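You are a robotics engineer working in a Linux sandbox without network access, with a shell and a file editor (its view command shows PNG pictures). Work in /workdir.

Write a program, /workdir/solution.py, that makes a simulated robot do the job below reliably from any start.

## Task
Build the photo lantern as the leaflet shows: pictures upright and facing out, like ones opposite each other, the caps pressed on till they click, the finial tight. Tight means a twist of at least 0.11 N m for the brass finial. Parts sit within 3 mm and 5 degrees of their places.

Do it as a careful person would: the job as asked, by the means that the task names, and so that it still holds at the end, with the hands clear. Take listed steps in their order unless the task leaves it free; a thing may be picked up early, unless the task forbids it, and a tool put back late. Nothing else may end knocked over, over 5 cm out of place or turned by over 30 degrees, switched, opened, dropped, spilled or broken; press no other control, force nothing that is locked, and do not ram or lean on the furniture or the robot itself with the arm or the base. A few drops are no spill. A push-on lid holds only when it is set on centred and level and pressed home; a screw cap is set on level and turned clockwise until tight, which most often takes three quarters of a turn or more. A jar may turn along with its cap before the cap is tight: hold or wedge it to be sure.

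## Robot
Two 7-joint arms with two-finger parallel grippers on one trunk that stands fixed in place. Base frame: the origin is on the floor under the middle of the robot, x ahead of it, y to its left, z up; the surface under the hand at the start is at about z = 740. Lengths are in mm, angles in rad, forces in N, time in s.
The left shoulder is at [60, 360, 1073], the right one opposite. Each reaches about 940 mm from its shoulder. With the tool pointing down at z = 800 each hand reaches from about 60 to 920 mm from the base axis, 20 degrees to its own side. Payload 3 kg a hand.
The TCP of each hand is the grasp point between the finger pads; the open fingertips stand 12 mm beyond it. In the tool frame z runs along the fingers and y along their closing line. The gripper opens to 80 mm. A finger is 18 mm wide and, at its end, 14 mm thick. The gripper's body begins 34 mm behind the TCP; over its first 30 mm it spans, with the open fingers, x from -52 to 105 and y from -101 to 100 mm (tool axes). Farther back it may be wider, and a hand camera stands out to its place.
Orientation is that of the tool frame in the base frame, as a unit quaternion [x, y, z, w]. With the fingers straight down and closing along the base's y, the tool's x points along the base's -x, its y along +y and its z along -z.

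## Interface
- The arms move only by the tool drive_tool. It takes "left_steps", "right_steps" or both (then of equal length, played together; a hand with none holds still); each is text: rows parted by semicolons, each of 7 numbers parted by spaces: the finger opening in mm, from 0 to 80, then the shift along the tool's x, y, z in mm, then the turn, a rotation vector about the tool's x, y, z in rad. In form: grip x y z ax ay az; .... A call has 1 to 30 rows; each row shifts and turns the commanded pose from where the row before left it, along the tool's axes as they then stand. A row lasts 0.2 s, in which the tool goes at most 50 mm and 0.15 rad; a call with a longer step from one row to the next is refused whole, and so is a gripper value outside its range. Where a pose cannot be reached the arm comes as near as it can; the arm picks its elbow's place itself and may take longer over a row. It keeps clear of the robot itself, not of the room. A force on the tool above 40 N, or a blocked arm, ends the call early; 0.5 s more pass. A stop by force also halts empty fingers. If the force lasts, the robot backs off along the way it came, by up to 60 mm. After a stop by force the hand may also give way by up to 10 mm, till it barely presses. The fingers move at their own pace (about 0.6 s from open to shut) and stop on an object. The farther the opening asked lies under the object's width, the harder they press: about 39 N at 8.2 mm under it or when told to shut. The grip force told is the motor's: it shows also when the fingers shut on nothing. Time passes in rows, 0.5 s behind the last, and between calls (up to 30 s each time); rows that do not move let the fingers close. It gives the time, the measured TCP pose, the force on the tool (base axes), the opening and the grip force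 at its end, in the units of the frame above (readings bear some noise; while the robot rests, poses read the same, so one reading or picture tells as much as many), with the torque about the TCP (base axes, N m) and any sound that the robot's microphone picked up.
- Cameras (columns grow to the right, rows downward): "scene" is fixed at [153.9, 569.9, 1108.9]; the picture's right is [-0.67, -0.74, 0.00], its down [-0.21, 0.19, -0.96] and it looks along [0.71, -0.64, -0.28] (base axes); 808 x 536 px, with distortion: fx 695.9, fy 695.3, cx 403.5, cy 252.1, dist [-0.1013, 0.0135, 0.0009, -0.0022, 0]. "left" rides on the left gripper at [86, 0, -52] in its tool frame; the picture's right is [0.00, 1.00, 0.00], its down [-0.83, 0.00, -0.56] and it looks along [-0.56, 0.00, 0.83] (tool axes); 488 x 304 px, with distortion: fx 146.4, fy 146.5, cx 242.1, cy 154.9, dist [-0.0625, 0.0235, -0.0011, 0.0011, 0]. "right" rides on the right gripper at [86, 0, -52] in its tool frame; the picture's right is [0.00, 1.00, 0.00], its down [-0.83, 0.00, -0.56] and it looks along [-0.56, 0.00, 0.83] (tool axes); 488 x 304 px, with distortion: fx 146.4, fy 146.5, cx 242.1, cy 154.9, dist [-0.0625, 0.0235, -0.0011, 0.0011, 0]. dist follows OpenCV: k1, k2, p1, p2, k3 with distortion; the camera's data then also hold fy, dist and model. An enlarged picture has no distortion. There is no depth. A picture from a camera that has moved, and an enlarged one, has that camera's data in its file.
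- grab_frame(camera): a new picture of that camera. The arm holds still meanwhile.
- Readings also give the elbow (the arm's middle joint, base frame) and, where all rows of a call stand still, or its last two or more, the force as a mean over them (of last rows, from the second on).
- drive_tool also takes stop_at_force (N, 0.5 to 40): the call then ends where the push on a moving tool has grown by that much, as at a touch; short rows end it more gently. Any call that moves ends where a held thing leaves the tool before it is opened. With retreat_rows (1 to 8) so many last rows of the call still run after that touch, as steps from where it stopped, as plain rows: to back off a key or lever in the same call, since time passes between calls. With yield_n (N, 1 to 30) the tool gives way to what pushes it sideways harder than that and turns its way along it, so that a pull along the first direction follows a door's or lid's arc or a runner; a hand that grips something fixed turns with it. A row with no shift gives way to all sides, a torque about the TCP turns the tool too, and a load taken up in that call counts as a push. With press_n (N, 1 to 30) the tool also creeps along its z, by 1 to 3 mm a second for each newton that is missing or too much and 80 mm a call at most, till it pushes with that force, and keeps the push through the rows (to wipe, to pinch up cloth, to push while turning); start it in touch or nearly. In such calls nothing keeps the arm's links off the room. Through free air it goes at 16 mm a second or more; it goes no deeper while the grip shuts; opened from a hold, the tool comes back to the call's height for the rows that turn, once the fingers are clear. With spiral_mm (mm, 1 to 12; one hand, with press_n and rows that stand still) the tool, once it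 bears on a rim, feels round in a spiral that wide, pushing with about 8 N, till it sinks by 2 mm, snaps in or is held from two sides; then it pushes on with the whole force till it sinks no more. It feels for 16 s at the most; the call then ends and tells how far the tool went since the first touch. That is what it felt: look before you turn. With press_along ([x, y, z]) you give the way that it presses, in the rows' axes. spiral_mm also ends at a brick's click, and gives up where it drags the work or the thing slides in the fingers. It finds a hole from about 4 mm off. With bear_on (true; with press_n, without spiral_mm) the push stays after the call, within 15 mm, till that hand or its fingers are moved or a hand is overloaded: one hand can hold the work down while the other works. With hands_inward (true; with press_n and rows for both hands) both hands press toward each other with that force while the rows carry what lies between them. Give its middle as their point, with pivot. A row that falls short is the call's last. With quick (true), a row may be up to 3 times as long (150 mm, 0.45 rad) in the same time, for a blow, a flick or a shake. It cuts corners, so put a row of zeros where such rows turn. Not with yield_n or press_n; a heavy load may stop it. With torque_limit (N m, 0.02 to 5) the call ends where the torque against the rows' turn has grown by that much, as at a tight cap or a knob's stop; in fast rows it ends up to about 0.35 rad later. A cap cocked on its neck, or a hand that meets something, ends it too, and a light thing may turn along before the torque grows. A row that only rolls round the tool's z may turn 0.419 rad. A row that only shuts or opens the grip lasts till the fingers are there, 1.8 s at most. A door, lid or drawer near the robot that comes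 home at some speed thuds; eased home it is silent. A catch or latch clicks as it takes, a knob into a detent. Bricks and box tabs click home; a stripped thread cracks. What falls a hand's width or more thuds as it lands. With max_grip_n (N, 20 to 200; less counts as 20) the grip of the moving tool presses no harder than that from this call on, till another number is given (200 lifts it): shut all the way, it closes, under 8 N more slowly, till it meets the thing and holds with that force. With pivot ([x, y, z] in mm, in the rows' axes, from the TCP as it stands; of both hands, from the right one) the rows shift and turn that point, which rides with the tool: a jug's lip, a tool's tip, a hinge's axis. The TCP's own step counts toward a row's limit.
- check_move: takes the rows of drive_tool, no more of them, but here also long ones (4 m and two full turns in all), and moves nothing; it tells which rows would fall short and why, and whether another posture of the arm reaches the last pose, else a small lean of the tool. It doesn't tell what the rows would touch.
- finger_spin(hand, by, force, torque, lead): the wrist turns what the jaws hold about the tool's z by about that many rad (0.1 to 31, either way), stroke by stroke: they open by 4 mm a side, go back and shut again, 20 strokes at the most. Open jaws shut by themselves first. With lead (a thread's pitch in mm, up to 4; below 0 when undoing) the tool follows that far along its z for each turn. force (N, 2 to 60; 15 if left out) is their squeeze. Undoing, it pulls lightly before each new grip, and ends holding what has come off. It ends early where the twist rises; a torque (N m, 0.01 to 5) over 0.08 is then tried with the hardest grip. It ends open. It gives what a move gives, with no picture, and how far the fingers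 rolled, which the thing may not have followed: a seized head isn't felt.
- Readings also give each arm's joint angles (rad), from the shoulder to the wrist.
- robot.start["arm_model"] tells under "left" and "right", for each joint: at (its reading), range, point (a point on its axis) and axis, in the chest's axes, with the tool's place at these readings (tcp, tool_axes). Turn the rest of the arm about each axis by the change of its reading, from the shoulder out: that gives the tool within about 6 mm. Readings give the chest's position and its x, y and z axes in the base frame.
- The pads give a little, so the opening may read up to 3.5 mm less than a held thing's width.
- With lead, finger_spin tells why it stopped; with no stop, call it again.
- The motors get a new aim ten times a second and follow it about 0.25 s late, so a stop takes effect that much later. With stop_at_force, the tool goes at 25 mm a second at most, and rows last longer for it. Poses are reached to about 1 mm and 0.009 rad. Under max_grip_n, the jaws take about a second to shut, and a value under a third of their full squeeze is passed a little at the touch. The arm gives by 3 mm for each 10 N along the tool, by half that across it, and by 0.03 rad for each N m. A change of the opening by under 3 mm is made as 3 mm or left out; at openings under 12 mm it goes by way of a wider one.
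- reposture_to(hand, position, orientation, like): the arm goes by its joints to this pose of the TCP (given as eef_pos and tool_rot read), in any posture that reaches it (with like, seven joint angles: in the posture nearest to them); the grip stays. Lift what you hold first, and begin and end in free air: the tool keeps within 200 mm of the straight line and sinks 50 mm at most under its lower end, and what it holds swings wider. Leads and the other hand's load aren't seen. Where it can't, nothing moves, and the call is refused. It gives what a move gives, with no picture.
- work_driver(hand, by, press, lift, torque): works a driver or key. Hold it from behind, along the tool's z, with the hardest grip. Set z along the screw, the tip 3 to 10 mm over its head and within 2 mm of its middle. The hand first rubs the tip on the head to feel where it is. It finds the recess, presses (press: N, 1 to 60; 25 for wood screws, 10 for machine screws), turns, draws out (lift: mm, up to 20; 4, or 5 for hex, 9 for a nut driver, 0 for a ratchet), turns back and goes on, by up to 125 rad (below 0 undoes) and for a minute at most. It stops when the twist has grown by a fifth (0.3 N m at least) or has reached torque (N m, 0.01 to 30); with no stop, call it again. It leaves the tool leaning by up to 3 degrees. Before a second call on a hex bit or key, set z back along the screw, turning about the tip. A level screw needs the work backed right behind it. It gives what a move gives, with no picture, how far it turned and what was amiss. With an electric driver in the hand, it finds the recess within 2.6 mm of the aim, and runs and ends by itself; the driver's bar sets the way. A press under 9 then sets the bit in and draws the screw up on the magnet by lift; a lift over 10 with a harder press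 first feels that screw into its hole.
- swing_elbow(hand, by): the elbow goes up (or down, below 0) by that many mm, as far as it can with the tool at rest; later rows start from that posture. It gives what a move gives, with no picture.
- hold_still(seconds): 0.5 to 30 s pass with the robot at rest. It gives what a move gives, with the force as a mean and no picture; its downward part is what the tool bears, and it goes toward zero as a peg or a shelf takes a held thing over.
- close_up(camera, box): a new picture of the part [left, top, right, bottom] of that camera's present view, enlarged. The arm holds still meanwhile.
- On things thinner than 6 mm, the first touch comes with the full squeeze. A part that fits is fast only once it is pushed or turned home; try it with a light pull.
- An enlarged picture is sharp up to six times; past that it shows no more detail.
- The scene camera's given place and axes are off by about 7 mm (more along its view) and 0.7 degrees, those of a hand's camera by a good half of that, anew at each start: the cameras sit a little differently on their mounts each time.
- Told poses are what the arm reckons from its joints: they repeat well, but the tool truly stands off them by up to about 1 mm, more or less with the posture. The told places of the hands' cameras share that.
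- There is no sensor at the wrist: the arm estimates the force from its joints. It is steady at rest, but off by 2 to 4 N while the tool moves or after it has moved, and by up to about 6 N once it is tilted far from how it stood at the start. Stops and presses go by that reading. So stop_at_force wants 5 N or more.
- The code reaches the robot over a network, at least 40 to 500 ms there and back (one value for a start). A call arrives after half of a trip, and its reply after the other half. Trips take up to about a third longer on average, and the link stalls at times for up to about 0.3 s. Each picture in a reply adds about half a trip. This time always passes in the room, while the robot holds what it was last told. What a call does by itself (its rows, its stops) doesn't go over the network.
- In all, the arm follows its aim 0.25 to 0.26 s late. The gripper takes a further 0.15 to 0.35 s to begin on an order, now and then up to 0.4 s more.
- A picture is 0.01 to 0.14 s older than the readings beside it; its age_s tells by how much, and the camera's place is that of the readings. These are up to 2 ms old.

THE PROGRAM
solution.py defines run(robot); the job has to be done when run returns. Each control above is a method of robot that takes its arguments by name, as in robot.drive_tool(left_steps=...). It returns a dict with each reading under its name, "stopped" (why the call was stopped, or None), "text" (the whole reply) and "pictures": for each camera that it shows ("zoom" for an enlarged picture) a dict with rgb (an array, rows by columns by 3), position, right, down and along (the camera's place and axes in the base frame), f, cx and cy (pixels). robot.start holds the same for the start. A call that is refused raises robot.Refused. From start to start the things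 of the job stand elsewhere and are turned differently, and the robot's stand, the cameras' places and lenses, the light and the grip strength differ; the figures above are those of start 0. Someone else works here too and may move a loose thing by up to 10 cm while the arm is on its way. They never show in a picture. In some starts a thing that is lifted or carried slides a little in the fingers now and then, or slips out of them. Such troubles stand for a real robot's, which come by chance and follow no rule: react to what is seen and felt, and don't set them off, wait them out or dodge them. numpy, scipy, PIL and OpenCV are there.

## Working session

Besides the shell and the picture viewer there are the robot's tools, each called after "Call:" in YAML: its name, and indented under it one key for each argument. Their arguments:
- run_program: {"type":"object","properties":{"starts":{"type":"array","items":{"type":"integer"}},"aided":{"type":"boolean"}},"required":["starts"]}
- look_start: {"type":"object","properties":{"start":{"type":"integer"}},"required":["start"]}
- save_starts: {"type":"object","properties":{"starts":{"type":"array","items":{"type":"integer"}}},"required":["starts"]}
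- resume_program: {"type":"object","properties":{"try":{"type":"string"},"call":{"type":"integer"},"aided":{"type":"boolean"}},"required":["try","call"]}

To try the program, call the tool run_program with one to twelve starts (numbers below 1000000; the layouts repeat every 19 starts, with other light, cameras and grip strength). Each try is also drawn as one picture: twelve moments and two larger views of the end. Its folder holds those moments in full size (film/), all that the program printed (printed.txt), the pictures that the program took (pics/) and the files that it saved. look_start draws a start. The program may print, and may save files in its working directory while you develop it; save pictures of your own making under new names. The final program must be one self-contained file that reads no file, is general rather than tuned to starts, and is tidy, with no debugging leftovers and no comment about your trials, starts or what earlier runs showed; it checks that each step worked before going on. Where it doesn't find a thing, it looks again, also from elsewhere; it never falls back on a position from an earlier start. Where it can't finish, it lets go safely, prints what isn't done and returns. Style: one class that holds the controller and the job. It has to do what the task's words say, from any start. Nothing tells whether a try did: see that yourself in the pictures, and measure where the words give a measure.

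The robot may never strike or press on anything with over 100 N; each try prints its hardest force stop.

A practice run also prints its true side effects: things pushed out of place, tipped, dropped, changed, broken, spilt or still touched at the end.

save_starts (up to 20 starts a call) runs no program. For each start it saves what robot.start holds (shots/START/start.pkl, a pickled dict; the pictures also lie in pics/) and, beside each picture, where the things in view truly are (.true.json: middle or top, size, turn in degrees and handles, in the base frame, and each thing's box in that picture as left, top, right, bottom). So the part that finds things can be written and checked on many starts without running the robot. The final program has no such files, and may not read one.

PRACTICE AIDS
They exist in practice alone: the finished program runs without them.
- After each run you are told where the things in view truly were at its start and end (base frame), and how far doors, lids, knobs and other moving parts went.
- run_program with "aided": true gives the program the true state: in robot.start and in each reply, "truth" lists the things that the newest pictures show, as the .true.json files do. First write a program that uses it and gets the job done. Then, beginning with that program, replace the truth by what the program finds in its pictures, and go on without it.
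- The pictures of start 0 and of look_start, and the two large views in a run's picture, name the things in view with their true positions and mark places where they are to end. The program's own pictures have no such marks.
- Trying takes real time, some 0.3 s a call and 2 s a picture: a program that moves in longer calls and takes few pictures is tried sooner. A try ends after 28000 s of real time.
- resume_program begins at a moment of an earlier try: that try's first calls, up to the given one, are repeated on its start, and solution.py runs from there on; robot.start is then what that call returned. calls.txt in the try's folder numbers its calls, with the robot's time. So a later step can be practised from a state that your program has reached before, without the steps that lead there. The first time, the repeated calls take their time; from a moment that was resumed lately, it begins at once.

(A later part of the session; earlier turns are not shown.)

```bash
cd /workdir/dev && sed -n 1370,1711p p5_job.py
```

```text
    def make_room(self, thing):
        """Shift a thing that no grip reaches, or take away what hems it in: so that a grip does, or more nearly."""
        options = list(self.remedies_for(thing))
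        if not options:
            raise Setback(f"no grip reaches the {thing.kind}")
        _, remedy, arguments = min(options, key=lambda option: option[0] + 3 * self.remedies.count(option[1]))
        self.remedies.append(remedy)
        remedy(*arguments)

    def relocate(self, plan):
        """Take a thing to a slot of the rack or a place on the table, and look at it anew."""
        self.take(plan)
        if plan.host:
            self.insert(plan)
            plan.thing.doubtful = True
            self.let_go(plan)
        else:
            self.failed.append(plan.put)
            self.set_down(plan)
        self.seek(plan.thing.kind)

    def set_up(self, thing):
        """Take a thing that has fallen or is hemmed in one move toward standing free."""
        plan = self.plan_move(thing)
        if plan.cost < math.inf:
            return self.relocate(plan)
        self.make_room(thing)
        self.seek(thing.kind)

    def set_down(self, plan):
        """Set the load down at the plan's origin, by touch."""
        hand = plan.hand
        goal = plan.origin @ plan.take @ inv(plan.grip) @ inv(hand.hold)
        self.travel(hand, goal)
        self.go(hand, [raised(goal, 14)], 20)
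        self.go(hand, [raised(goal, -1.5)], 2, stop_at_force=7)
        plan.thing.doubtful = True
        self.let_go(plan)

    # ------------------------------------------------------------ seating a part

    def measure(self, plan, reach, enough):
        """Measure a part and the lantern together; gives how well the pictures bear the part out.

        The part is sought where it should be and, unless the support for that is enough, more widely.
        """
        hand, thing, base = plan.hand, plan.thing, plan.host.T
        if hand.load:
            frame, spans = self.tool(hand), {0: (12, 0.6), 2: (14, 0.7), 4: (0.2, 0.012)}
            tight, wide = np.array([0.7, 0.3, 0.7, 0.004, 0.006, 0.004]), np.array([6, 0.5, 8, 0.01, 0.1, 0.01])
            thing.T = frame @ plan.hold
        else:
            frame, spans = thing.T, {2: (12, 0.7)}
            tight, wide = np.array([0.7, 0.7, 0.7, 0.004, 0.004, 0.01]), np.array([1, 1, 8, 0.03, 0.03, 0.02])
        views = [self.snap_thing(hand.name, thing, 6), self.snap_thing(hand.name, plan.host, 5)]
        mouth = raised(base @ plan.seat, plan.entry)
        if hand.load and thing.T[2, 3] > mouth[2, 3]:
            foot = SKINS[thing.kind][SKINS[thing.kind][:, 2] < 12]
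            views.append(self.snap(hand.name, [place(T, foot) for T in (mouth, thing.T)], 8))
        onlookers = ["scene"] * self.scene_helps + [self.other(hand).name] * (thing.kind in PANES or not self.scene_helps)
        views += [self.snap_thing(camera, seen, 8) for camera in onlookers for seen in (thing, plan.host)]
        hosts = [plan.host] + [other for other in self.all_of("frame", "roof") if other.fast]
        spreads = dict(base=np.array([reach, reach, 0.6, 0.001, 0.001, 0.004 * reach]), part=tight)
        spreads.update({camera: np.array([1.5, 1.5, 1.5, 0.001, 0.001, 0.002]) for camera in onlookers})
        spreads.update({host.kind: np.array([0.5, 0.5, 0.4, 0.002, 0.002, 0.01]) for host in hosts[1:]})
        values = {name: np.zeros(6) for name in spreads}
        of_part, of_base = [], []
        for view in views:
            drift = [(view.camera, base, 1)] if view.camera in onlookers else []
            of_part.append(self.sight(view, thing, [("part", frame, 1)] + drift))
            for host in hosts:
                own = [] if host is plan.host else [(host.kind, host.T, 1)]
                of_base.append(self.sight(view, host, own + [("base", base, 1)] + drift))
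        near = [s for s in of_base if s.view.camera == hand.name]
        if reach > 3:
            vote(near, values, "base", {0: (reach, 0.6), 1: (reach, 0.6), 5: (0.008 * reach, 0.01)}, 2 * reach)
        refine(of_base, values, spreads, (2.5, 1.6))
        refine(of_part + of_base, values, spreads, (2, 1.4, 1, 0.7))
        self.judge(of_part + of_base, values)
        if max(support_of(near), support_of(of_base)) < (0.3 if reach > 3 else 0.18):
            if support_of(near, blind=None) is not None:
                raise Setback(f"the {plan.host.kind} is not where it was")
            values["base"], spreads["base"] = np.zeros(6), np.zeros(6)
        support, slid = support_of(of_part, blind=0.5), None
        if support < enough:
            trial = dict(values, part=np.zeros(6))
            vote(of_part, trial, "part", spans, 28)
            refine(of_part + of_base, trial, dict(spreads, part=wide), (2, 1.4, 1, 0.7))
            self.judge(of_part + of_base, trial)
            if support_of(of_part) > max(support + 0.06, 0.6) and sum(s.count for s in of_part) > 60:
                values, support, slid = trial, support_of(of_part), True
        for host, s in zip(hosts, near):
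            self.shift_thing(host, moved(s, values))
        thing.T = moved(of_part[0], values)
        if hand.load:
            hand.hold = inv(frame) @ thing.T
            plan.hold = hand.hold if slid else plan.hold
        return support

    def seated(self, plan, T):
        """The pose of a part in its seat that lies nearest in turn to T."""
        seat = plan.host.T @ plan.seat
        for host in self.built():
            if (plan.thing.kind, host.kind) in (("roof", "frame"), ("finial", "roof")):
                seat = host.T @ inv(host.seat) @ plan.seat
        folds, turn = KIT[plan.thing.kind].folds, yaw_of(inv(seat) @ T)
        return seat @ pose(turn=(0, 0, turn - wrap(turn, 2 * math.pi / folds) * (folds <= 4)))

    def seat_goal(self, plan):
        """The tool pose that has the load in its seat."""
        return self.seated(plan, plan.put @ plan.hand.hold) @ inv(plan.hand.hold)

    def off_seat(self, plan, T):
        """How far a part at T is beside its seat, over it, and turned from it."""
        seat = self.seated(plan, T)
        away = T[:3, 3] - seat[:3, 3]
        return math.hypot(*away[:2]), float(away[2]), gap(T, seat)[1]

    def line_up(self, plan):
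        """Bring the load just over its seat, till the cameras show it in line."""
        hand, thing = plan.hand, plan.thing
        self.travel(hand, raised(self.seat_goal(plan), plan.entry + 6))
        if self.measure(plan, 7, 0.95) < 0.35:
            raise Setback(f"the {thing.kind} is not in the fingers as it should be")
        beside, over, angle = self.off_seat(plan, thing.T)
        if beside > 2 or angle > 0.03 or over > plan.entry + 35:
            self.go(hand, [raised(self.seat_goal(plan), plan.entry + 24)], 25)
        for height in (6, 5, 4, 4):
            if self.go(hand, [raised(self.seat_goal(plan), plan.entry + height)], 20, stop_at_force=9):
                raise Setback(f"the {thing.kind} met something over its seat")
            self.drive(hand, [STILL])
            self.measure(plan, 3, 0.8)
            beside, _, angle = self.off_seat(plan, hand.aim @ hand.hold)
            if beside < 0.45 and angle < 0.008:
                break

    def lower(self, plan, feel):
        """Let the load down into its seat, with feel also feeling round for it; tells whether it is there."""
        hand, thing, kit = plan.hand, plan.thing, KIT[plan.thing.kind]
        goal = self.seat_goal(plan)
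        legs = [(plan.entry + 3, 5)] + [(plan.entry - 6, 1.5), (7, 5)] * (plan.entry > 30) + [(-1.5, 1.5)]
        for force in (7, 10):
            for height, step in legs:
                if hand.aim[2, 3] > goal[2, 3] + height - 2 and self.go(hand, [raised(goal, height)], step,
                                                                        stop_at_force=force):
                    break
            if self.off_seat(plan, thing.T)[1] < kit.rest:
                break
            if feel and force == 7 and self.off_seat(plan, thing.T)[1] > plan.entry - 8:
                self.press(hand, 9, [STILL] * 5, spiral_mm=2.5)
                goal = pose((*(hand.aim - goal)[:2, 3], 0)) @ goal
        felt = self.off_seat(plan, thing.T)[1]
        if felt > kit.rest + 8:
            return False
        self.drive(hand, [STILL])
        self.measure(plan, 2, 0.5 if felt < kit.rest else 0.95)
        beside, over, _ = self.off_seat(plan, thing.T)
        return beside < 3 and over < kit.rest + 1

    def insert(self, plan):
        for attempt in range(5 if plan.edgewise else 3):
            self.line_up(plan)
            self.heard = ""
            if self.lower(plan, feel=attempt > 0 and not plan.edgewise):
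                return
        raise Setback(f"the {plan.thing.kind} does not go in")

    def leave_in_seat(self, plan):
        """Take a part to be in its seat till a look tells otherwise."""
        thing = plan.thing
        thing.T = self.seated(plan, plan.put @ plan.hand.hold)
        thing.seat = plan.seat @ pose(turn=(0, 0, yaw_of(inv(self.base.T @ plan.seat) @ thing.T)))

    def confirm(self, plan, reach, proof):
        """How far over its seat a part shows that the hand has left; infinite if askew, None if it isn't there."""
        thing = plan.thing
        thing.T = self.seated(plan, thing.T)
        if self.measure(plan, reach, 0.5) < proof:
            return None
        beside, over, _ = self.off_seat(plan, thing.T)
        if beside > 3 or lean_of(thing.T) > 5 * DEG:
            return math.inf
        if thing.kind not in ("frame", "roof"):
            thing.T = raised(self.seated(plan, thing.T), over)
        return over

    # ------------------------------------------------------------ making fast

    def click_on(self, plan):
        """Press a cap home with the shut fingertips; tells whether it was heard to click."""
        hand, thing = plan.hand, plan.thing
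        if "snap" not in self.heard:
            self.set_grip(hand, 0)
            top = pose(place(thing.T, (0, 0, CAP_TOP)))
            top[:3, :3] = hand.aim[:3, :3]
            top = top @ pose((0, 0, -FINGER_TIP))
            self.go(hand, [raised(top, 6)])
            self.go(hand, [raised(top, -5)], 1.5, stop_at_force=7)
            self.press(hand, 29, [STILL] * 10)
            if "snap" not in self.heard:
                self.go(hand, [raised(hand.aim, -14)], 0.7, stop_at_force=36 - self.read(hand, "wrist_force")[2])
            self.go(hand, [raised(top, 25)], 15)
        return "snap" in self.heard

    def screw_on(self, hand):
        """Spin the finial down till the twist rises, and once more to be sure; tells whether it is tight."""
        tight = False
        for _ in range(8):
            reply = self.call("finger_spin", hand=hand.name, by=4 if tight else 20, lead=1.0, force=18, torque=0.18)
            self.forget_aim(hand)
            was_tight, tight = tight, "torque asked for" in str(reply["stopped"])
            if was_tight and tight:
                return True
        return False

    # ------------------------------------------------------------ the steps

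    def put_in(self, plan):
        self.insert(plan)
        plan.hand.load = None
        self.leave_in_seat(plan)
        self.finish(plan)

    def finish(self, plan):
        """With the fingers round a seated part: make it fast, leave it and check it."""
        hand, thing = plan.hand, plan.thing
        tight = thing.kind != "finial" or self.screw_on(hand)
        self.let_go(plan)
        over = self.confirm(plan, 2, 0.3)
        if over is None or over > 3:
            raise Setback(f"the {thing.kind} does not sit in its seat")
        thing.fast = self.click_on(plan) if thing.kind == "cap" else tight
        if not thing.fast:
            raise Setback(f"the {thing.kind} is not fast")

    def revisit(self, thing):
        """Look again at a part that was left in or near its seat, and do what it still needs.

        A pane is put in anew, as the empty grooves look much like its edges.
        """
        plan = self.handle(thing, thing.T)
        plan.host, plan.seat, self.heard = self.base, thing.seat, ""
        self.park(self.other(plan.hand))
        plan.hand.grip = 60.0
        self.travel(plan.hand, raised(thing.T @ plan.take, 115 * (thing.kind in PANES)))
        over = self.confirm(plan, 5, 0.3 if thing.kind == "light" else 0.42)
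        if over is None:
            thing.seat, thing.doubtful = None, True
            raise Setback(f"the {thing.kind} is not in the lantern")
        if over > max(KIT[thing.kind].rest, 3) or thing.kind in PANES:
            thing.seat, thing.doubtful = None, True
            self.take(plan)
            self.put_in(plan)
        elif thing.kind in ("cap", "finial"):
            self.reach_for(plan)
            self.finish(plan)
        else:
            thing.fast = True

    def advance(self, kind):
        """Get one more part of a kind built in, going on from wherever it was left."""
        for hand in self.hands:
            if hand.load:
                return self.carry_on(hand.plan)
        for thing in self.all_of(kind):
            if thing.seat is not None and not thing.fast:
                return self.revisit(thing)
        for sought in PANES if kind in PANES else [kind]:
            self.seek(sought)
        if kind == "frame" and self.standing("finial") and self.allot("finial")[0] >= OUT_OF_REACH:
            self.draw_in("finial", OUT_OF_REACH)
        for _ in range(8):
            plan = self.choose(kind)
            if plan:
                self.remedies = []
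                self.take(plan)
                return self.put_in(plan)
            if not self.loose(kind):
                break
            self.set_up(max(self.loose(kind), key=has_fallen))
        raise Setback(f"no {kind} stands ready to be taken")

    def carry_on(self, plan):
        """Seat a part that is still in the hand, or set it down if the grip no longer suits."""
        hand, thing = plan.hand, plan.thing
        self.park(self.other(hand))
        put = None
        if plan.host is self.base:
            _, put = self.easiest(hand, thing, self.base.T @ plan.seat, inv(hand.hold), KIT[thing.kind].entry + 10)
        if put is None:
            self.set_down(plan)
            raise Setback(f"the {thing.kind} had to be set down")
        plan.put = put
        self.put_in(plan)

    def back_off(self):
        """Take both hands straight up out of whatever went wrong."""
        for hand in self.hands:
            self.forget_aim(hand)
            if not hand.load and self.read(hand, "grip_force") > 5:
                self.set_grip(hand, self.read(hand, "width") + 8)
            top = self.lifted(hand, hand.aim)
            if gap(hand.aim, top)[0] > 1:
                self.go(hand, [raised(hand.aim, min(20, gap(hand.aim, top)[0]))], 5)
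                self.go(hand, [top], 20)

    def lacking(self, kind):
        return KIT[kind].count - sum(thing.fast for thing in self.all_of(kind))

    def build(self):
        """Step by step through the leaflet; after a setback look at the bench anew and go on."""
        ready, setbacks = False, []
        while any(map(self.lacking, STEPS)) and len(setbacks) < 12 and max(map(setbacks.count, setbacks), default=0) < 5:
            try:
                if not ready:
                    self.back_off()
                    self.get_ready()
                self.advance(next(kind for kind in STEPS if self.lacking(kind)))
                ready, setbacks = True, []
            except Setback as setback:
                self.report(f"Setback: {setback}.")
                ready, setbacks = False, setbacks + [str(setback)]
        self.leave()

    def leave(self):
        """Let go safely, take the hands clear and tell what is not done."""
        with contextlib.suppress(Setback):
            self.back_off()
        for hand in self.hands:
            with contextlib.suppress(Setback):
                if hand.load:
                    self.set_down(hand.plan)
                self.park(hand)
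        left = [f"{self.lacking(kind)} {kind}" for kind in STEPS if self.lacking(kind)]
        self.report("Not built in: " + ", ".join(left) + "." if left else "The lantern is built.")

    def report(self, text):
        print(text)


def run(robot):
    LanternBuilder(robot).build()
```

```bash
cd /workdir/dev && sed -n 761,925p ../runs/053_start187/log.txt | cut -c1-190 | grep -v "^#.*swing_to\|TEXT" | head -130
```

```text
==== cap call 636 real 1137 cpu 93
PLAN cap left cost 6.6 from [658.71  52.59 739.05] seat [ 45.  45. 120.] tilt 15 spot [ 0.    0.   16.44] yaw 0>-49 stretch 557 680 lean -0 (6.1s)
#637 t701.1 r travel<travel<park<reach_for n3  p[713.8,2.3,896.9] F[-0.3,0.5,0.1] Mz-0.14 w35.1/0.2 q1.29,-1.00  
    aim [-0.1  0.1 -0.7] [ 3. -2.  1.] 0.14
    aim [-0.1 -0.2 -0.2] [ 4. -1.  0.] 0.16
    aim [ 0.3 -0.3  0.4] [3. 3. 5.] 0.20
    aim [-0.2 -0.5  0.7] [ 0. -2.  0.] 0.23
#641 t707.4 l set_grip<travel<travel<reach_for<grasp n2 {'max_grip_n': 200} p[470.7,329.7,1239.0] F[1.1,0.4,1.2] Mz-0.03 w29.1/0.0 q2.11,0.07  
    aim [ 0.4 -0.1  0.4] [-2.  3. -2.] 0.18
    aim [-0.6  0.5  0.1] [0. 4. 0.] 0.17
    aim [-0.6  0.7  0.1] [-2.  5.  2.] 0.20
  fit116 locate<follow 0.98 l0.98/63 thing=[ 1.   -0.23  0.01 -0.   -0.    0.  ]
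#646 t719.4 l reach_for<grasp<take n5 {'stop_at_force': 15} p[660.4,52.2,776.4] F[-0.6,-0.9,0.9] Mz-0.03 w29.1/0.1 q1.85,0.74  
    aim [ 0.7 -0.2  0.1] [-3.  3.  4.] 0.22
  fit117 locate<follow 0.98 l0.97/63 l0.98/113 thing=[-0.03  0.07  0.71  0.   -0.   -0.  ]
#648 t721.2 l reach_for<grasp<take n2 {'stop_at_force': 9} p[660.6,52.2,756.8] F[-0.9,-1.0,1.4] Mz-0.06 w29.1/0.1 q1.83,0.74  
    aim [ 0.9 -0.2  0.6] [-3.  3.  4.] 0.20
#649 t722.7 l set_grip<grasp<take n2 {'max_grip_n': 200} p[659.8,51.6,755.9] F[-0.2,1.0,0.5] Mz-0.07 w13.8/45.6 q1.83,0.76  
#650 t724.8 l take n7  p[659.7,52.2,775.9] F[0.1,-0.2,-0.3] Mz-0.29 w13.8/44.6 q1.85,0.74  
    aim [-0.2 -0.2 -0.4] [ 4. -3.  2.] 0.17
#651 t726.5 l travel<travel<line_up<insert n5  p[659.5,52.2,902.3] F[0.5,-0.8,0.3] Mz-0.17 w13.8/45.3 q1.91,0.68  
    aim [-0.4 -0.2 -0.2] [ 4. -3.  2.] 0.16
    aim [-0.2 -0.3  0.7] [-1. -1.  5.] 0.15
  fit118 measure<line_up 0.74 l0.95/76 l1.00/6 l0.97/58 s0.00/0 s0.00/0 l0.00/0 l1.00/48 l0.50/62 l0.77/150 l0.81/16 l0.74/114 s0.98/42 s0.76/222 s0.79/29 s0.56/253 base=[-1.06 -0.75 -0.85  
  off<line_up 1.35 27.78 1.0
#658 t732.7 l line_up<insert n1 {'stop_at_force': 9} p[805.7,39.9,889.6] F[1.2,-1.6,2.0] Mz0.06 w13.8/45.2 q1.15,-0.55  
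    aim [-0.3 -0.3  0.2] [-1. -0.  5.] 0.14
#659 t733.6 l line_up<insert n1  p[805.7,40.0,889.1] F[0.7,-1.3,0.7] Mz0.0 w13.8/45.2 q1.15,-0.55  
  fit119 measure<line_up 0.77 l0.96/76 l1.00/6 l0.96/76 s0.00/0 s0.00/0 l0.94/18 l0.79/42 l0.65/65 l0.90/136 l0.95/20 l0.69/62 s0.97/32 s0.82/238 s0.79/28 s0.50/242 base=[ 0.05  0.03 -0.02  
  off<line_up 0.07 14.03 1.2
#665 t737.0 l lower<insert n1 {'stop_at_force': 7} p[806.0,40.2,886.8] F[-1.0,-0.2,1.5] Mz0.0 w13.8/44.7 q1.15,-0.56  
    aim [ 0.  -0.   0.4] [-2.  3. -4.] 0.14
#666 t739.7 l lower<insert n9 {'stop_at_force': 7} p[806.2,40.1,876.2] F[0.8,1.5,3.6] Mz0.01 w13.8/44.7 q1.14,-0.56 stopped in row 9 (left hand): the force on the tool changed by as much as 
  off<lower 0.25 0.77 3.1
#667 t740.6 l lower<insert n1  p[806.2,40.1,876.2] F[0.6,1.7,3.1] Mz0.01 w13.8/44.4 q1.14,-0.56  
  fit120 measure<lower 0.75 l0.96/76 l0.90/10 s1.00/3 s0.00/0 l0.00/0 l0.68/37 l0.68/56 l0.94/129 s0.97/32 s0.71/226 s0.93/29 s0.56/215 base=[-0.03  0.08  0.15  0.13 -0.11 -0.29] part=[ 0.09
  off<lower 0.21 0.64 3.4
#672 t744.1 l set_grip<let_go<finish n2 {'max_grip_n': 200} p[805.4,40.7,875.8] F[0.8,0.6,2.7] Mz-0.16 w24.9/0.0 q1.15,-0.56  
#673 t745.8 l let_go<finish n5  p[805.2,40.7,905.9] F[0.7,-1.0,0.8] Mz-0.2 w24.9/0.1 q1.15,-0.55  
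    aim [-1.   0.6 -0.3] [0. 0. 0.] 0.29
  fit121 measure<confirm 0.76 l0.97/109 l0.70/33 s0.91/67 s0.89/37 l0.00/0 l0.81/115 l0.56/52 l0.71/141 s0.79/28 s0.75/281 s1.00/28 s0.62/248 base=[-0.39 -0.03 -0.57 -0.15 -0.13  1.31] part=
  off<confirm 0.40 0.93 0.5
#678 t749.2 l set_grip<click_on<finish n2 {'max_grip_n': 200} p[805.2,40.7,905.9] F[0.7,-1.0,0.8] Mz-0.19 w0.0/34.7 q1.15,-0.55  
#679 t750.5 l click_on<finish n3  p[803.6,42.3,891.9] F[0.8,-1.3,0.8] Mz-0.06 w0.0/34.9 q1.17,-0.56  
    aim [-0.3  0.1 -0. ] [0. 0. 0.] 0.23
#680 t752.9 l click_on<finish n8 {'stop_at_force': 7} p[804.4,41.9,887.2] F[0.6,0.8,1.4] Mz-0.01 w0.0/35.1 q1.16,-0.56 stopped in row 8 (left hand): the force on the tool changed by as much 
#681 t755.6 l press<click_on<finish n10 {'press_n': 29} p[805.3,42.4,885.8] F[-7.8,4.3,29.6] Mz-0.09 w0.0/34.8 q1.17,-0.56  {'heard': 'snap'}
#682 t757.0 l click_on<finish n4  p[803.1,42.2,889.7] F[2.9,-0.5,1.9] Mz-0.2 w0.0/34.5 q1.15,-0.55  
    aim [ -0.8   0.  -21.2] [10. 16.  0.] 0.40
==== cap call 682 real 1257 cpu 102
PLAN cap right cost 7.0 from [659.55  10.24 739.05] seat [ 45. -45. 120.] tilt 20 spot [ 0.    0.   16.88] yaw 0>71 stretch 580 672 lean -0 (4.2s)
#683 t761.6 l travel<travel<park<reach_for n3  p[803.4,42.0,907.2] F[0.4,0.2,0.4] Mz-0.22 w0.0/34.4 q1.15,-0.55  
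    aim [ 0.3 -0.2  0.9] [-3. -1. -0.] 0.28
    aim [-0.  -0.1  0.9] [-4. -3.  2.] 0.26
    aim [0.1 0.4 0.2] [ 2. -0. -2.] 0.26
    aim [ 0.4 -0.1  0.4] [-4.  1.  1.] 0.25
    aim [ 0.4 -0.6 -0.4] [ 2. -2. -4.] 0.24
#688 t770.0 r set_grip<travel<travel<reach_for<grasp n2 {'max_grip_n': 200} p[599.9,-320.0,1139.4] F[1.4,0.7,0.9] Mz-0.02 w29.1/0.2 q1.96,0.08  
    aim [ 0.4 -0.7 -0.4] [ 0.  2. -4.] 0.16
    aim [-0.1 -0.1  0.2] [-0.  2.  2.] 0.15
    aim [-0.1 -0.4  0.2] [-0. -1.  2.] 0.19
  fit122 locate<follow 0.95 r0.95/65 thing=[ 2.21  0.56  0.04  0.   -0.    0.  ]
#693 t781.1 r reach_for<grasp<take n5 {'stop_at_force': 15} p[662.1,10.3,776.4] F[-2.1,1.1,2.7] Mz0.18 w29.1/0.0 q1.74,0.96  
    aim [ 0.3 -0.5  0.1] [ 0. -1.  0.] 0.20
  fit123 locate<follow 0.98 r0.98/65 r0.98/120 thing=[-0.53 -0.14  1.55 -0.   -0.    0.  ]
#695 t783.0 r reach_for<grasp<take n2 {'stop_at_force': 9} p[660.7,10.1,757.3] F[-1.7,0.4,0.6] Mz0.17 w29.1/0.0 q1.72,0.97  
    aim [-0.5 -0.6 -0.2] [ 0. -1.  0.] 0.19
#696 t785.2 r set_grip<grasp<take n2 {'max_grip_n': 200} p[661.3,10.7,757.3] F[-1.6,-1.3,-0.1] Mz0.21 w13.8/44.9 q1.72,0.97  
#697 t787.3 r take n7  p[661.4,10.6,778.0] F[-2.5,1.2,-2.2] Mz0.01 w13.8/44.3 q1.74,0.95  
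    aim [0.3 0.1 0.5] [ 0. -1. -0.] 0.17
#698 t789.0 r travel<travel<line_up<insert n5  p[661.5,10.6,909.7] F[-1.4,-0.7,0.7] Mz0.1 w13.8/45.2 q1.81,0.86  
    aim [ 0.3  0.  -0. ] [ 0. -1. -0.] 0.16
    aim [-0.  -0.7  0.3] [-1.  1. -1.] 0.15
    aim [-0.1 -0.1 -0. ] [ 2. -1. -2.] 0.14
  fit124 measure<line_up 0.71 r0.94/77 r1.00/9 r0.94/49 s0.92/25 s0.00/0 r0.00/0 r0.51/59 r0.23/13 r0.90/148 r0.38/16 r0.86/137 s0.59/22 s0.81/134 s0.28/29 s0.47/250 base=[2.25 3.32 0.78 0.3
  fit125 measure<line_up 0.71 r0.94/77 r1.00/9 r0.94/49 s0.92/25 s0.00/0 r0.00/0 r0.51/59 r0.23/13 r0.90/148 r0.38/16 r0.87/137 s0.32/22 s0.81/134 s0.24/29 s0.48/250 base=[ 2.17  3.01  0.81 
  off<line_up 3.21 33.74 4.5
#706 t798.1 r line_up<insert n3  p[802.1,-47.7,907.7] F[-0.2,0.6,0.5] Mz0.14 w13.8/45.2 q1.18,-1.08  
    aim [-0.1 -0.  -0.3] [ 4. -2. -2.] 0.14
#707 t799.5 r line_up<insert n1 {'stop_at_force': 9} p[802.4,-47.5,889.8] F[-0.6,-0.4,1.9] Mz0.31 w13.8/44.5 q1.18,-1.08  
    aim [ 0.2  0.2 -0.2] [ 5. -1. -4.] 0.13
#708 t800.4 r line_up<insert n1  p[802.4,-47.6,890.0] F[-0.6,-0.4,1.9] Mz0.32 w13.8/45.2 q1.18,-1.08  
  fit126 measure<line_up 0.67 r0.95/77 r0.88/16 r0.92/74 s0.83/23 s1.00/8 r1.00/10 r0.89/66 r0.21/14 r0.77/131 r1.00/14 r0.90/89 s0.43/28 s0.57/277 s0.21/29 s0.46/250 base=[ 0.56  0.97 -0.29
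  off<line_up 0.57 14.27 2.9
#714 t803.7 r line_up<insert n1 {'stop_at_force': 9} p[802.5,-47.4,888.6] F[-0.2,0.3,1.1] Mz0.33 w13.8/44.7 q1.16,-1.08  
    aim [-0.1 -0.2 -0.1] [-2.  4. -2.] 0.13
#715 t804.6 r line_up<insert n1  p[802.5,-47.3,888.8] F[-0.2,0.4,1.1] Mz0.33 w13.8/45.0 q1.16,-1.08  
  fit127 measure<line_up 0.65 r0.96/77 r0.89/19 r0.96/74 s0.84/19 s0.88/8 r0.50/12 r0.91/70 r0.07/14 r0.77/128 r0.57/14 r0.93/81 s0.21/28 s0.58/282 s0.14/29 s0.42/253 base=[ 0.05  0.82  0.22
  off<line_up 1.18 12.77 2.2
#721 t808.0 r line_up<insert n1 {'stop_at_force': 9} p[802.9,-45.7,887.6] F[-1.1,-0.7,0.4] Mz0.21 w13.8/45.3 q1.16,-1.07  
    aim [-0.1  0.4 -0.3] [ 0.  4. -2.] 0.13
#722 t808.9 r line_up<insert n1  p[803.0,-45.9,887.7] F[-1.2,-0.7,0.4] Mz0.21 w13.8/45.4 q1.16,-1.07  
  fit128 measure<line_up 0.67 r0.96/77 r0.86/21 r0.96/77 s0.77/22 s0.70/10 r1.00/12 r0.88/68 r0.14/14 r0.74/130 r1.00/14 r0.93/80 s0.46/28 s0.62/290 s0.14/29 s0.44/252 base=[-0.12 -0.74 -0.2
  off<line_up 1.09 12.20 1.2
#728 t812.3 r line_up<insert n1 {'stop_at_force': 9} p[802.9,-47.2,887.6] F[-0.8,-0.8,0.0] Mz0.14 w13.8/45.0 q1.16,-1.08  
    aim [ 0.3 -0.2 -0.1] [ 4.  3. -2.] 0.13
#729 t813.2 r line_up<insert n1  p[802.9,-47.3,887.5] F[-0.9,-1.0,0.0] Mz0.14 w13.8/44.9 q1.16,-1.08  
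  fit129 measure<line_up 0.68 r0.97/77 r0.81/21 r0.96/77 s0.78/23 s0.78/9 r1.00/12 r0.91/67 r0.14/14 r0.77/128 r1.00/14 r0.93/75 s0.50/28 s0.62/290 s0.10/29 s0.46/253 base=[-0.08  0.03 -0.13
  off<line_up 0.12 12.13 0.8
#735 t816.4 r lower<insert n1 {'stop_at_force': 7} p[802.9,-47.2,886.6] F[-0.1,0.6,-0.1] Mz0.21 w13.8/44.9 q1.16,-1.08  
    aim [ 0.4 -0.2  0.1] [ 4.  3. -2.] 0.13
#736 t818.1 r lower<insert n9 {'stop_at_force': 7} p[803.0,-47.3,884.8] F[-0.2,1.5,3.0] Mz0.11 w13.8/45.2 q1.16,-1.08 stopped in row 5 (right hand): the force on the tool changed by as much 
  off<lower 0.52 9.29 3.5
#737 t819.1 r lower<insert n1 {'stop_at_force': 10} p[802.2,-46.6,886.5] F[-2.6,1.6,0.1] Mz0.08 w13.8/44.9 q1.17,-1.08  
    aim [-0.3  0.4 -0. ] [-3. -3.  6.] 0.28
#738 t821.2 r lower<insert n9 {'stop_at_force': 10} p[802.2,-46.7,884.8] F[-1.6,0.2,0.3] Mz0.08 w13.8/45.4 q1.16,-1.08 stopped in row 7 (right hand): the force on the tool changed by as much
  off<lower 0.37 9.29 4.2
#739 t822.1 r lower<insert n1  p[802.3,-46.7,884.8] F[-1.8,0.2,0.2] Mz0.07 w13.8/44.9 q1.16,-1.08  
  fit130 measure<lower 0.67 r0.95/77 r0.83/24 r0.95/77 s0.74/23 s1.00/9 r1.00/8 r0.92/59 r0.14/14 r0.76/122 r1.00/8 r0.92/65 s0.50/22 s0.63/312 s0.21/29 s0.44/252 base=[ 0.01  0.12  0.22  0.
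  fit131 measure<lower 0.67 r0.95/77 r0.83/24 r0.95/77 s0.74/23 s1.00/9 r1.00/8 r0.92/59 r0.14/14 r0.76/122 r1.00/8 r0.92/65 s0.50/22 s0.63/312 s0.21/29 s0.44/252 base=[ 0.01  0.12  0.22  0.
  off<lower 0.23 9.09 5.6
#745 t826.6 r travel<travel<line_up<insert n3  p[802.1,-46.9,910.0] F[0.2,0.9,0.1] Mz0.14 w13.8/44.9 q1.17,-1.07  
    aim [-0.1 -0.2  0. ] [0. 0. 0.] 0.28
    aim [ 0.5 -0.4 -0.2] [-0.  3. -0.] 0.23
  fit132 measure<line_up 0.70 r0.93/76 r1.00/9 r0.92/51 s0.87/23 s0.00/0 r0.00/0 r0.48/62 r0.14/14 r0.88/155 r0.62/16 r0.85/136 s0.40/20 s0.76/135 s0.21/29 s0.50/253 base=[-0.06 -0.06  0.11 
  fit133 measure<line_up 0.70 r0.92/77 r1.00/9 r0.92/51 s0.87/23 s0.00/0 r0.00/0 r0.48/62 r0.14/14 r0.88/155 r0.56/16 r0.85/136 s0.50/20 s0.76/135 s0.21/29 s0.51/253 base=[-0.07 -0.07  0.11 
  off<line_up 0.62 33.99 3.8
#752 t832.4 r line_up<insert n2 {'stop_at_force': 9} p[802.3,-46.3,889.7] F[-0.9,1.1,0.4] Mz0.1 w13.8/44.8 q1.18,-1.08  
    aim [-0.2  0.6 -0.1] [ 3. -3. -0.] 0.20
#753 t833.3 r line_up<insert n1  p[802.4,-46.6,889.6] F[-1.0,1.0,0.3] Mz0.1 w13.8/44.8 q1.18,-1.08  
  fit134 measure<line_up 0.66 r0.97/77 r0.88/16 r0.95/73 s0.78/23 s0.62/8 r1.00/10 r0.86/66 r0.14/14 r0.73/131 r1.00/14 r0.92/90 s0.46/28 s0.59/280 s0.17/29 s0.43/253 base=[ 0.    0.21 -0.23
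  off<line_up 0.11 14.22 1.0
#759 t836.6 r lower<insert n1 {'stop_at_force': 7} p[802.3,-46.6,886.7] F[-0.9,1.7,1.6] Mz0.15 w13.8/44.6 q1.17,-1.08  
    aim [-0.1  0.3  0.1] [ 2. -3. -0.] 0.18
#760 t838.6 r lower<insert n9 {'stop_at_force': 7} p[802.3,-46.8,884.8] F[-2.0,1.1,2.0] Mz0.12 w13.8/45.1 q1.18,-1.09 stopped in row 7 (right hand): the force on the tool changed by as much 
  off<lower 0.12 9.25 8.3
#761 t843.8 r press<lower<insert n5 {'press_n': 9,'spiral_mm': 2.5} p[801.0,-49.9,877.7] F[-0.8,0.1,2.3] Mz0.28 w13.8/45.7 q1.20,-1.09 stopped in row 5 (right hand): it sank and bears again,
#762 t845.0 r lower<insert n3 {'stop_at_force': 10} p[801.3,-50.0,877.6] F[-2.1,-0.4,7.2] Mz0.29 w13.8/44.5 q1.20,-1.09  
    aim [ 0.3 -0.1  3.5] [-0. -7. -1.] 0.28
  off<lower 3.28 2.04 7.4
```

```bash
cd /workdir/dev && sed -n 701,761p ../runs/053_start187/log.txt | grep -v "aim \[" | cut -c1-330 | grep -v "^#.*swing_to\|TEXT" | tail -32; grep "fit118 \|fit119 \|fit121 \|fit124 \|fit126 " ../runs/053_start187/log.txt | cut -c170-420; sed -n 952,1040p ../runs/053_start187/log.txt | grep "fit\|STOCK" | cut -c1-200 | tail -12
```

```text
#593 t648.3 r set_grip<travel<travel<reach_for<grasp n2 {'max_grip_n': 200} p[600.0,-320.6,1138.7] F[0.4,0.1,1.2] Mz0.02 w38.7/0.1 q1.96,0.07  
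  fit106 locate<follow 1.00 r1.00/208 thing=[ 0.44  1.3   0.4   0.   -0.   -3.23]
#597 t657.9 r reach_for<grasp<take n4 {'stop_at_force': 15} p[625.7,-269.7,777.3] F[-1.0,0.5,2.2] Mz0.11 w38.7/0.0 q2.11,-1.43  
  fit107 locate<follow 0.93 r0.88/208 r0.98/203 thing=[-0.21 -0.65  0.82  0.   -0.    0.04]
#599 t659.6 r reach_for<grasp<take n2 {'stop_at_force': 9} p[625.2,-270.1,760.5] F[0.8,1.8,1.4] Mz0.18 w38.7/0.0 q2.10,-1.43  
#600 t661.1 r set_grip<grasp<take n2 {'max_grip_n': 200} p[625.2,-270.1,760.7] F[0.7,1.8,1.2] Mz0.17 w24.0/44.9 q2.10,-1.43  
#601 t663.2 r take n7  p[625.2,-269.9,781.1] F[-0.4,0.7,-1.6] Mz-0.08 w24.0/45.0 q2.11,-1.43  
#602 t664.9 r travel<travel<line_up<insert n5  p[625.2,-270.8,898.4] F[-0.5,0.7,0.6] Mz0.07 w24.0/44.7 q2.13,-1.42  
  fit108 measure<line_up 0.66 r0.84/168 r0.85/110 r0.81/164 s0.48/304 s0.38/152 r0.60/20 r1.00/15 r0.64/22 s0.90/93 s0.72/29 base=[ 0.91  0.52  0.06  0.05 -0.12 -1.31] part=[ 0.35 -0.17 -0.56  0.29 -0.92 -0.68] scene=[-0.84 -0.36 -0.02 -0.64 -0.33  2.19]
  fit109 measure<line_up 0.67 r0.84/168 r0.85/110 r0.81/164 s0.48/304 s0.38/152 r0.65/20 r1.00/15 r0.64/22 s0.90/93 s0.72/29 base=[ 0.91  0.51  0.07  0.06 -0.11 -1.26] part=[ 0.36 -0.17 -0.58  0.07 -1.   -0.82] scene=[-0.84 -0.34 -0.02 -0.67 -0.42  2.15]
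  off<line_up 1.20 34.32 2.9
#610 t673.1 r line_up<insert n1 {'stop_at_force': 9} p[713.7,1.7,886.0] F[-0.2,1.7,1.3] Mz-0.01 w24.0/45.2 q1.29,-1.00  
#611 t674.0 r line_up<insert n1  p[713.7,1.7,886.1] F[-0.2,1.5,1.4] Mz-0.01 w24.0/45.0 q1.29,-1.00  
  fit110 measure<line_up 0.66 r0.86/168 r0.81/127 r0.86/164 s0.43/306 s0.41/172 r0.70/10 r1.00/14 r0.82/11 s0.94/63 s0.76/29 base=[ 0.1   0.69  0.58  0.02 -0.05  0.56] part=[-0.03 -0.03  0.04  0.22  0.16 -1.02] scene=[-0.73 -1.31 -0.84 -1.   -0.27  1.89]
  fit111 measure<line_up 0.66 r0.86/168 r0.81/127 r0.86/164 s0.43/306 s0.41/172 r0.70/10 r1.00/14 r0.82/11 s0.94/63 s0.76/29 base=[ 0.11  0.68  0.57  0.01 -0.04  0.56] part=[-0.03 -0.03  0.04  0.22  0.16 -1.1 ] scene=[-0.73 -1.31 -0.84 -1.   -0.27  1.88]
  off<line_up 0.59 21.45 0.7
#617 t678.9 r line_up<insert n1 {'stop_at_force': 9} p[714.2,2.3,885.7] F[-0.5,0.5,0.8] Mz-0.02 w24.0/45.3 q1.29,-1.00  
#618 t679.8 r line_up<insert n1  p[714.2,2.3,885.6] F[-0.6,0.4,0.9] Mz-0.03 w24.0/44.8 q1.29,-1.00  
  fit112 measure<line_up 0.66 r0.86/168 r0.81/129 r0.86/166 s0.44/306 s0.41/174 r0.73/11 r1.00/14 r0.64/11 s0.98/60 s0.72/29 base=[-0.23 -0.03  0.11  0.03 -0.13 -0.  ] part=[ 0.01  0.01  0.01 -0.1  -0.22 -0.03] scene=[-0.63 -1.13 -0.82 -0.85 -0.38  1.86]
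  fit113 measure<line_up 0.66 r0.86/168 r0.81/129 r0.86/166 s0.44/306 s0.41/174 r0.73/11 r1.00/14 r0.64/11 s0.98/60 s0.72/29 base=[-0.23 -0.03  0.11  0.03 -0.13  0.  ] part=[ 0.01  0.01  0.01 -0.11 -0.23 -0.05] scene=[-0.63 -1.13 -0.82 -0.85 -0.38  1.86]
  off<line_up 0.24 20.93 0.4
#624 t684.8 r lower<insert n1 {'stop_at_force': 7} p[714.4,2.3,884.1] F[0.4,0.5,0.3] Mz0.06 w24.0/45.1 q1.29,-1.00  
#625 t688.3 r lower<insert n14 {'stop_at_force': 7} p[714.2,2.5,863.8] F[0.4,-0.5,2.9] Mz0.2 w24.0/44.8 q1.29,-1.00  
  off<lower 0.54 -0.74 2.1
#626 t689.2 r lower<insert n1  p[714.2,2.5,863.8] F[0.1,-0.8,3.7] Mz0.19 w24.0/44.9 q1.29,-1.00  
  fit114 measure<lower 0.65 r0.87/162 r0.86/151 s0.46/297 s0.47/177 r0.85/46 r1.00/12 s0.93/28 s0.72/29 base=[ 0.35 -0.28 -0.07  0.09 -0.14 -0.6 ] part=[ 0.05 -0.03 -0.04 -0.94  0.81  0.93] scene=[-0.99 -0.82 -0.71 -0.79 -0.25  1.32]
  off<lower 0.58 -0.66 0.8
#631 t692.2 r set_grip<let_go<finish n2 {'max_grip_n': 200} p[714.0,2.5,862.5] F[0.5,0.9,0.8] Mz0.26 w35.1/0.1 q1.29,-1.00  
#632 t693.7 r let_go<finish n4  p[713.9,2.3,892.7] F[0.4,0.7,0.2] Mz-0.19 w35.1/0.0 q1.29,-1.00  
  fit115 measure<confirm 0.64 r0.80/207 r0.84/177 s0.50/380 s0.44/228 r0.67/52 r1.00/11 s0.98/42 s0.83/29 base=[-0.14  0.05  0.02  0.03  0.07 -0.13] part=[ 0.04 -0.53 -0.74  0.32  1.6  -0.26] scene=[-0.76 -0.89 -0.78 -0.45 -0.41  1.75]
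  off<confirm 0.49 -0.75 1.7
==== cap call 636 real 1137 cpu 93
=[-1.06 -0.75 -0.85  0.03  0.01  2.82] part=[-0.52  0.01  0.01  0.72  0.3  -0.19] scene=[ 0.05  0.22  0.35  0.16 -0.45  0.2 ] frame=[-0.17  0.23 -0.16 -0.17 -0.55 -1.48]
=[ 0.05  0.03 -0.02  0.22 -0.27 -0.8 ] part=[-0.06 -0.    0.02  0.77  0.31 -0.21] scene=[ 0.08  0.21  0.43  0.16 -0.6   0.38] frame=[ 0.09  0.02 -0.11  0.55  0.15  0.49]
15 -0.13  1.31] part=[ 0.04 -0.29  0.36 -0.51 -0.06  0.02] scene=[ 1.42 -0.83 -0.13  0.01 -0.26  0.64] frame=[-0.27  0.21  0.11 -0.16  0.38 -1.1 ]
e=[2.25 3.32 0.78 0.37 0.22 0.4 ] part=[-1.06  0.01  0.02 -0.18 -2.65  0.09] scene=[-1.5   0.21 -0.47 -0.33  0.03  1.42] frame=[ 1.34  2.08  0.76 -0.66 -1.9  -4.05]
se=[ 0.56  0.97 -0.29  0.13  0.31 -6.43] part=[-0.09  0.01  0.06 -0.73 -2.51  0.27] scene=[-1.31 -0.77 -0.78 -0.71 -0.41  2.09] frame=[ 0.31  0.49  0.35  0.53 -0.23  5.11]
  fit143 locate<trace 0.80 l0.67/39 l0.80/40 l1.00/24 l0.25/16 l0.78/54 l1.00/37 l0.00/0 l0.58/19 l0.78/36 l0.00/0 l0.73/11 l0.94/51 thing=[-4.15  0.42 -0.23 -0.    0.    0.31]
STOCK base(757,-3,739,-4|0.00) leaflet(996,-114,740,8|0.00) frame(755,-6,851,176|1.72) tube(757,-3,763,-4|1.46) light(757,-3,763,-4|1.66) dog(712,0,763,-4|1.43) hills(760,42,763,-94|1.71) hills(754,-4
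```

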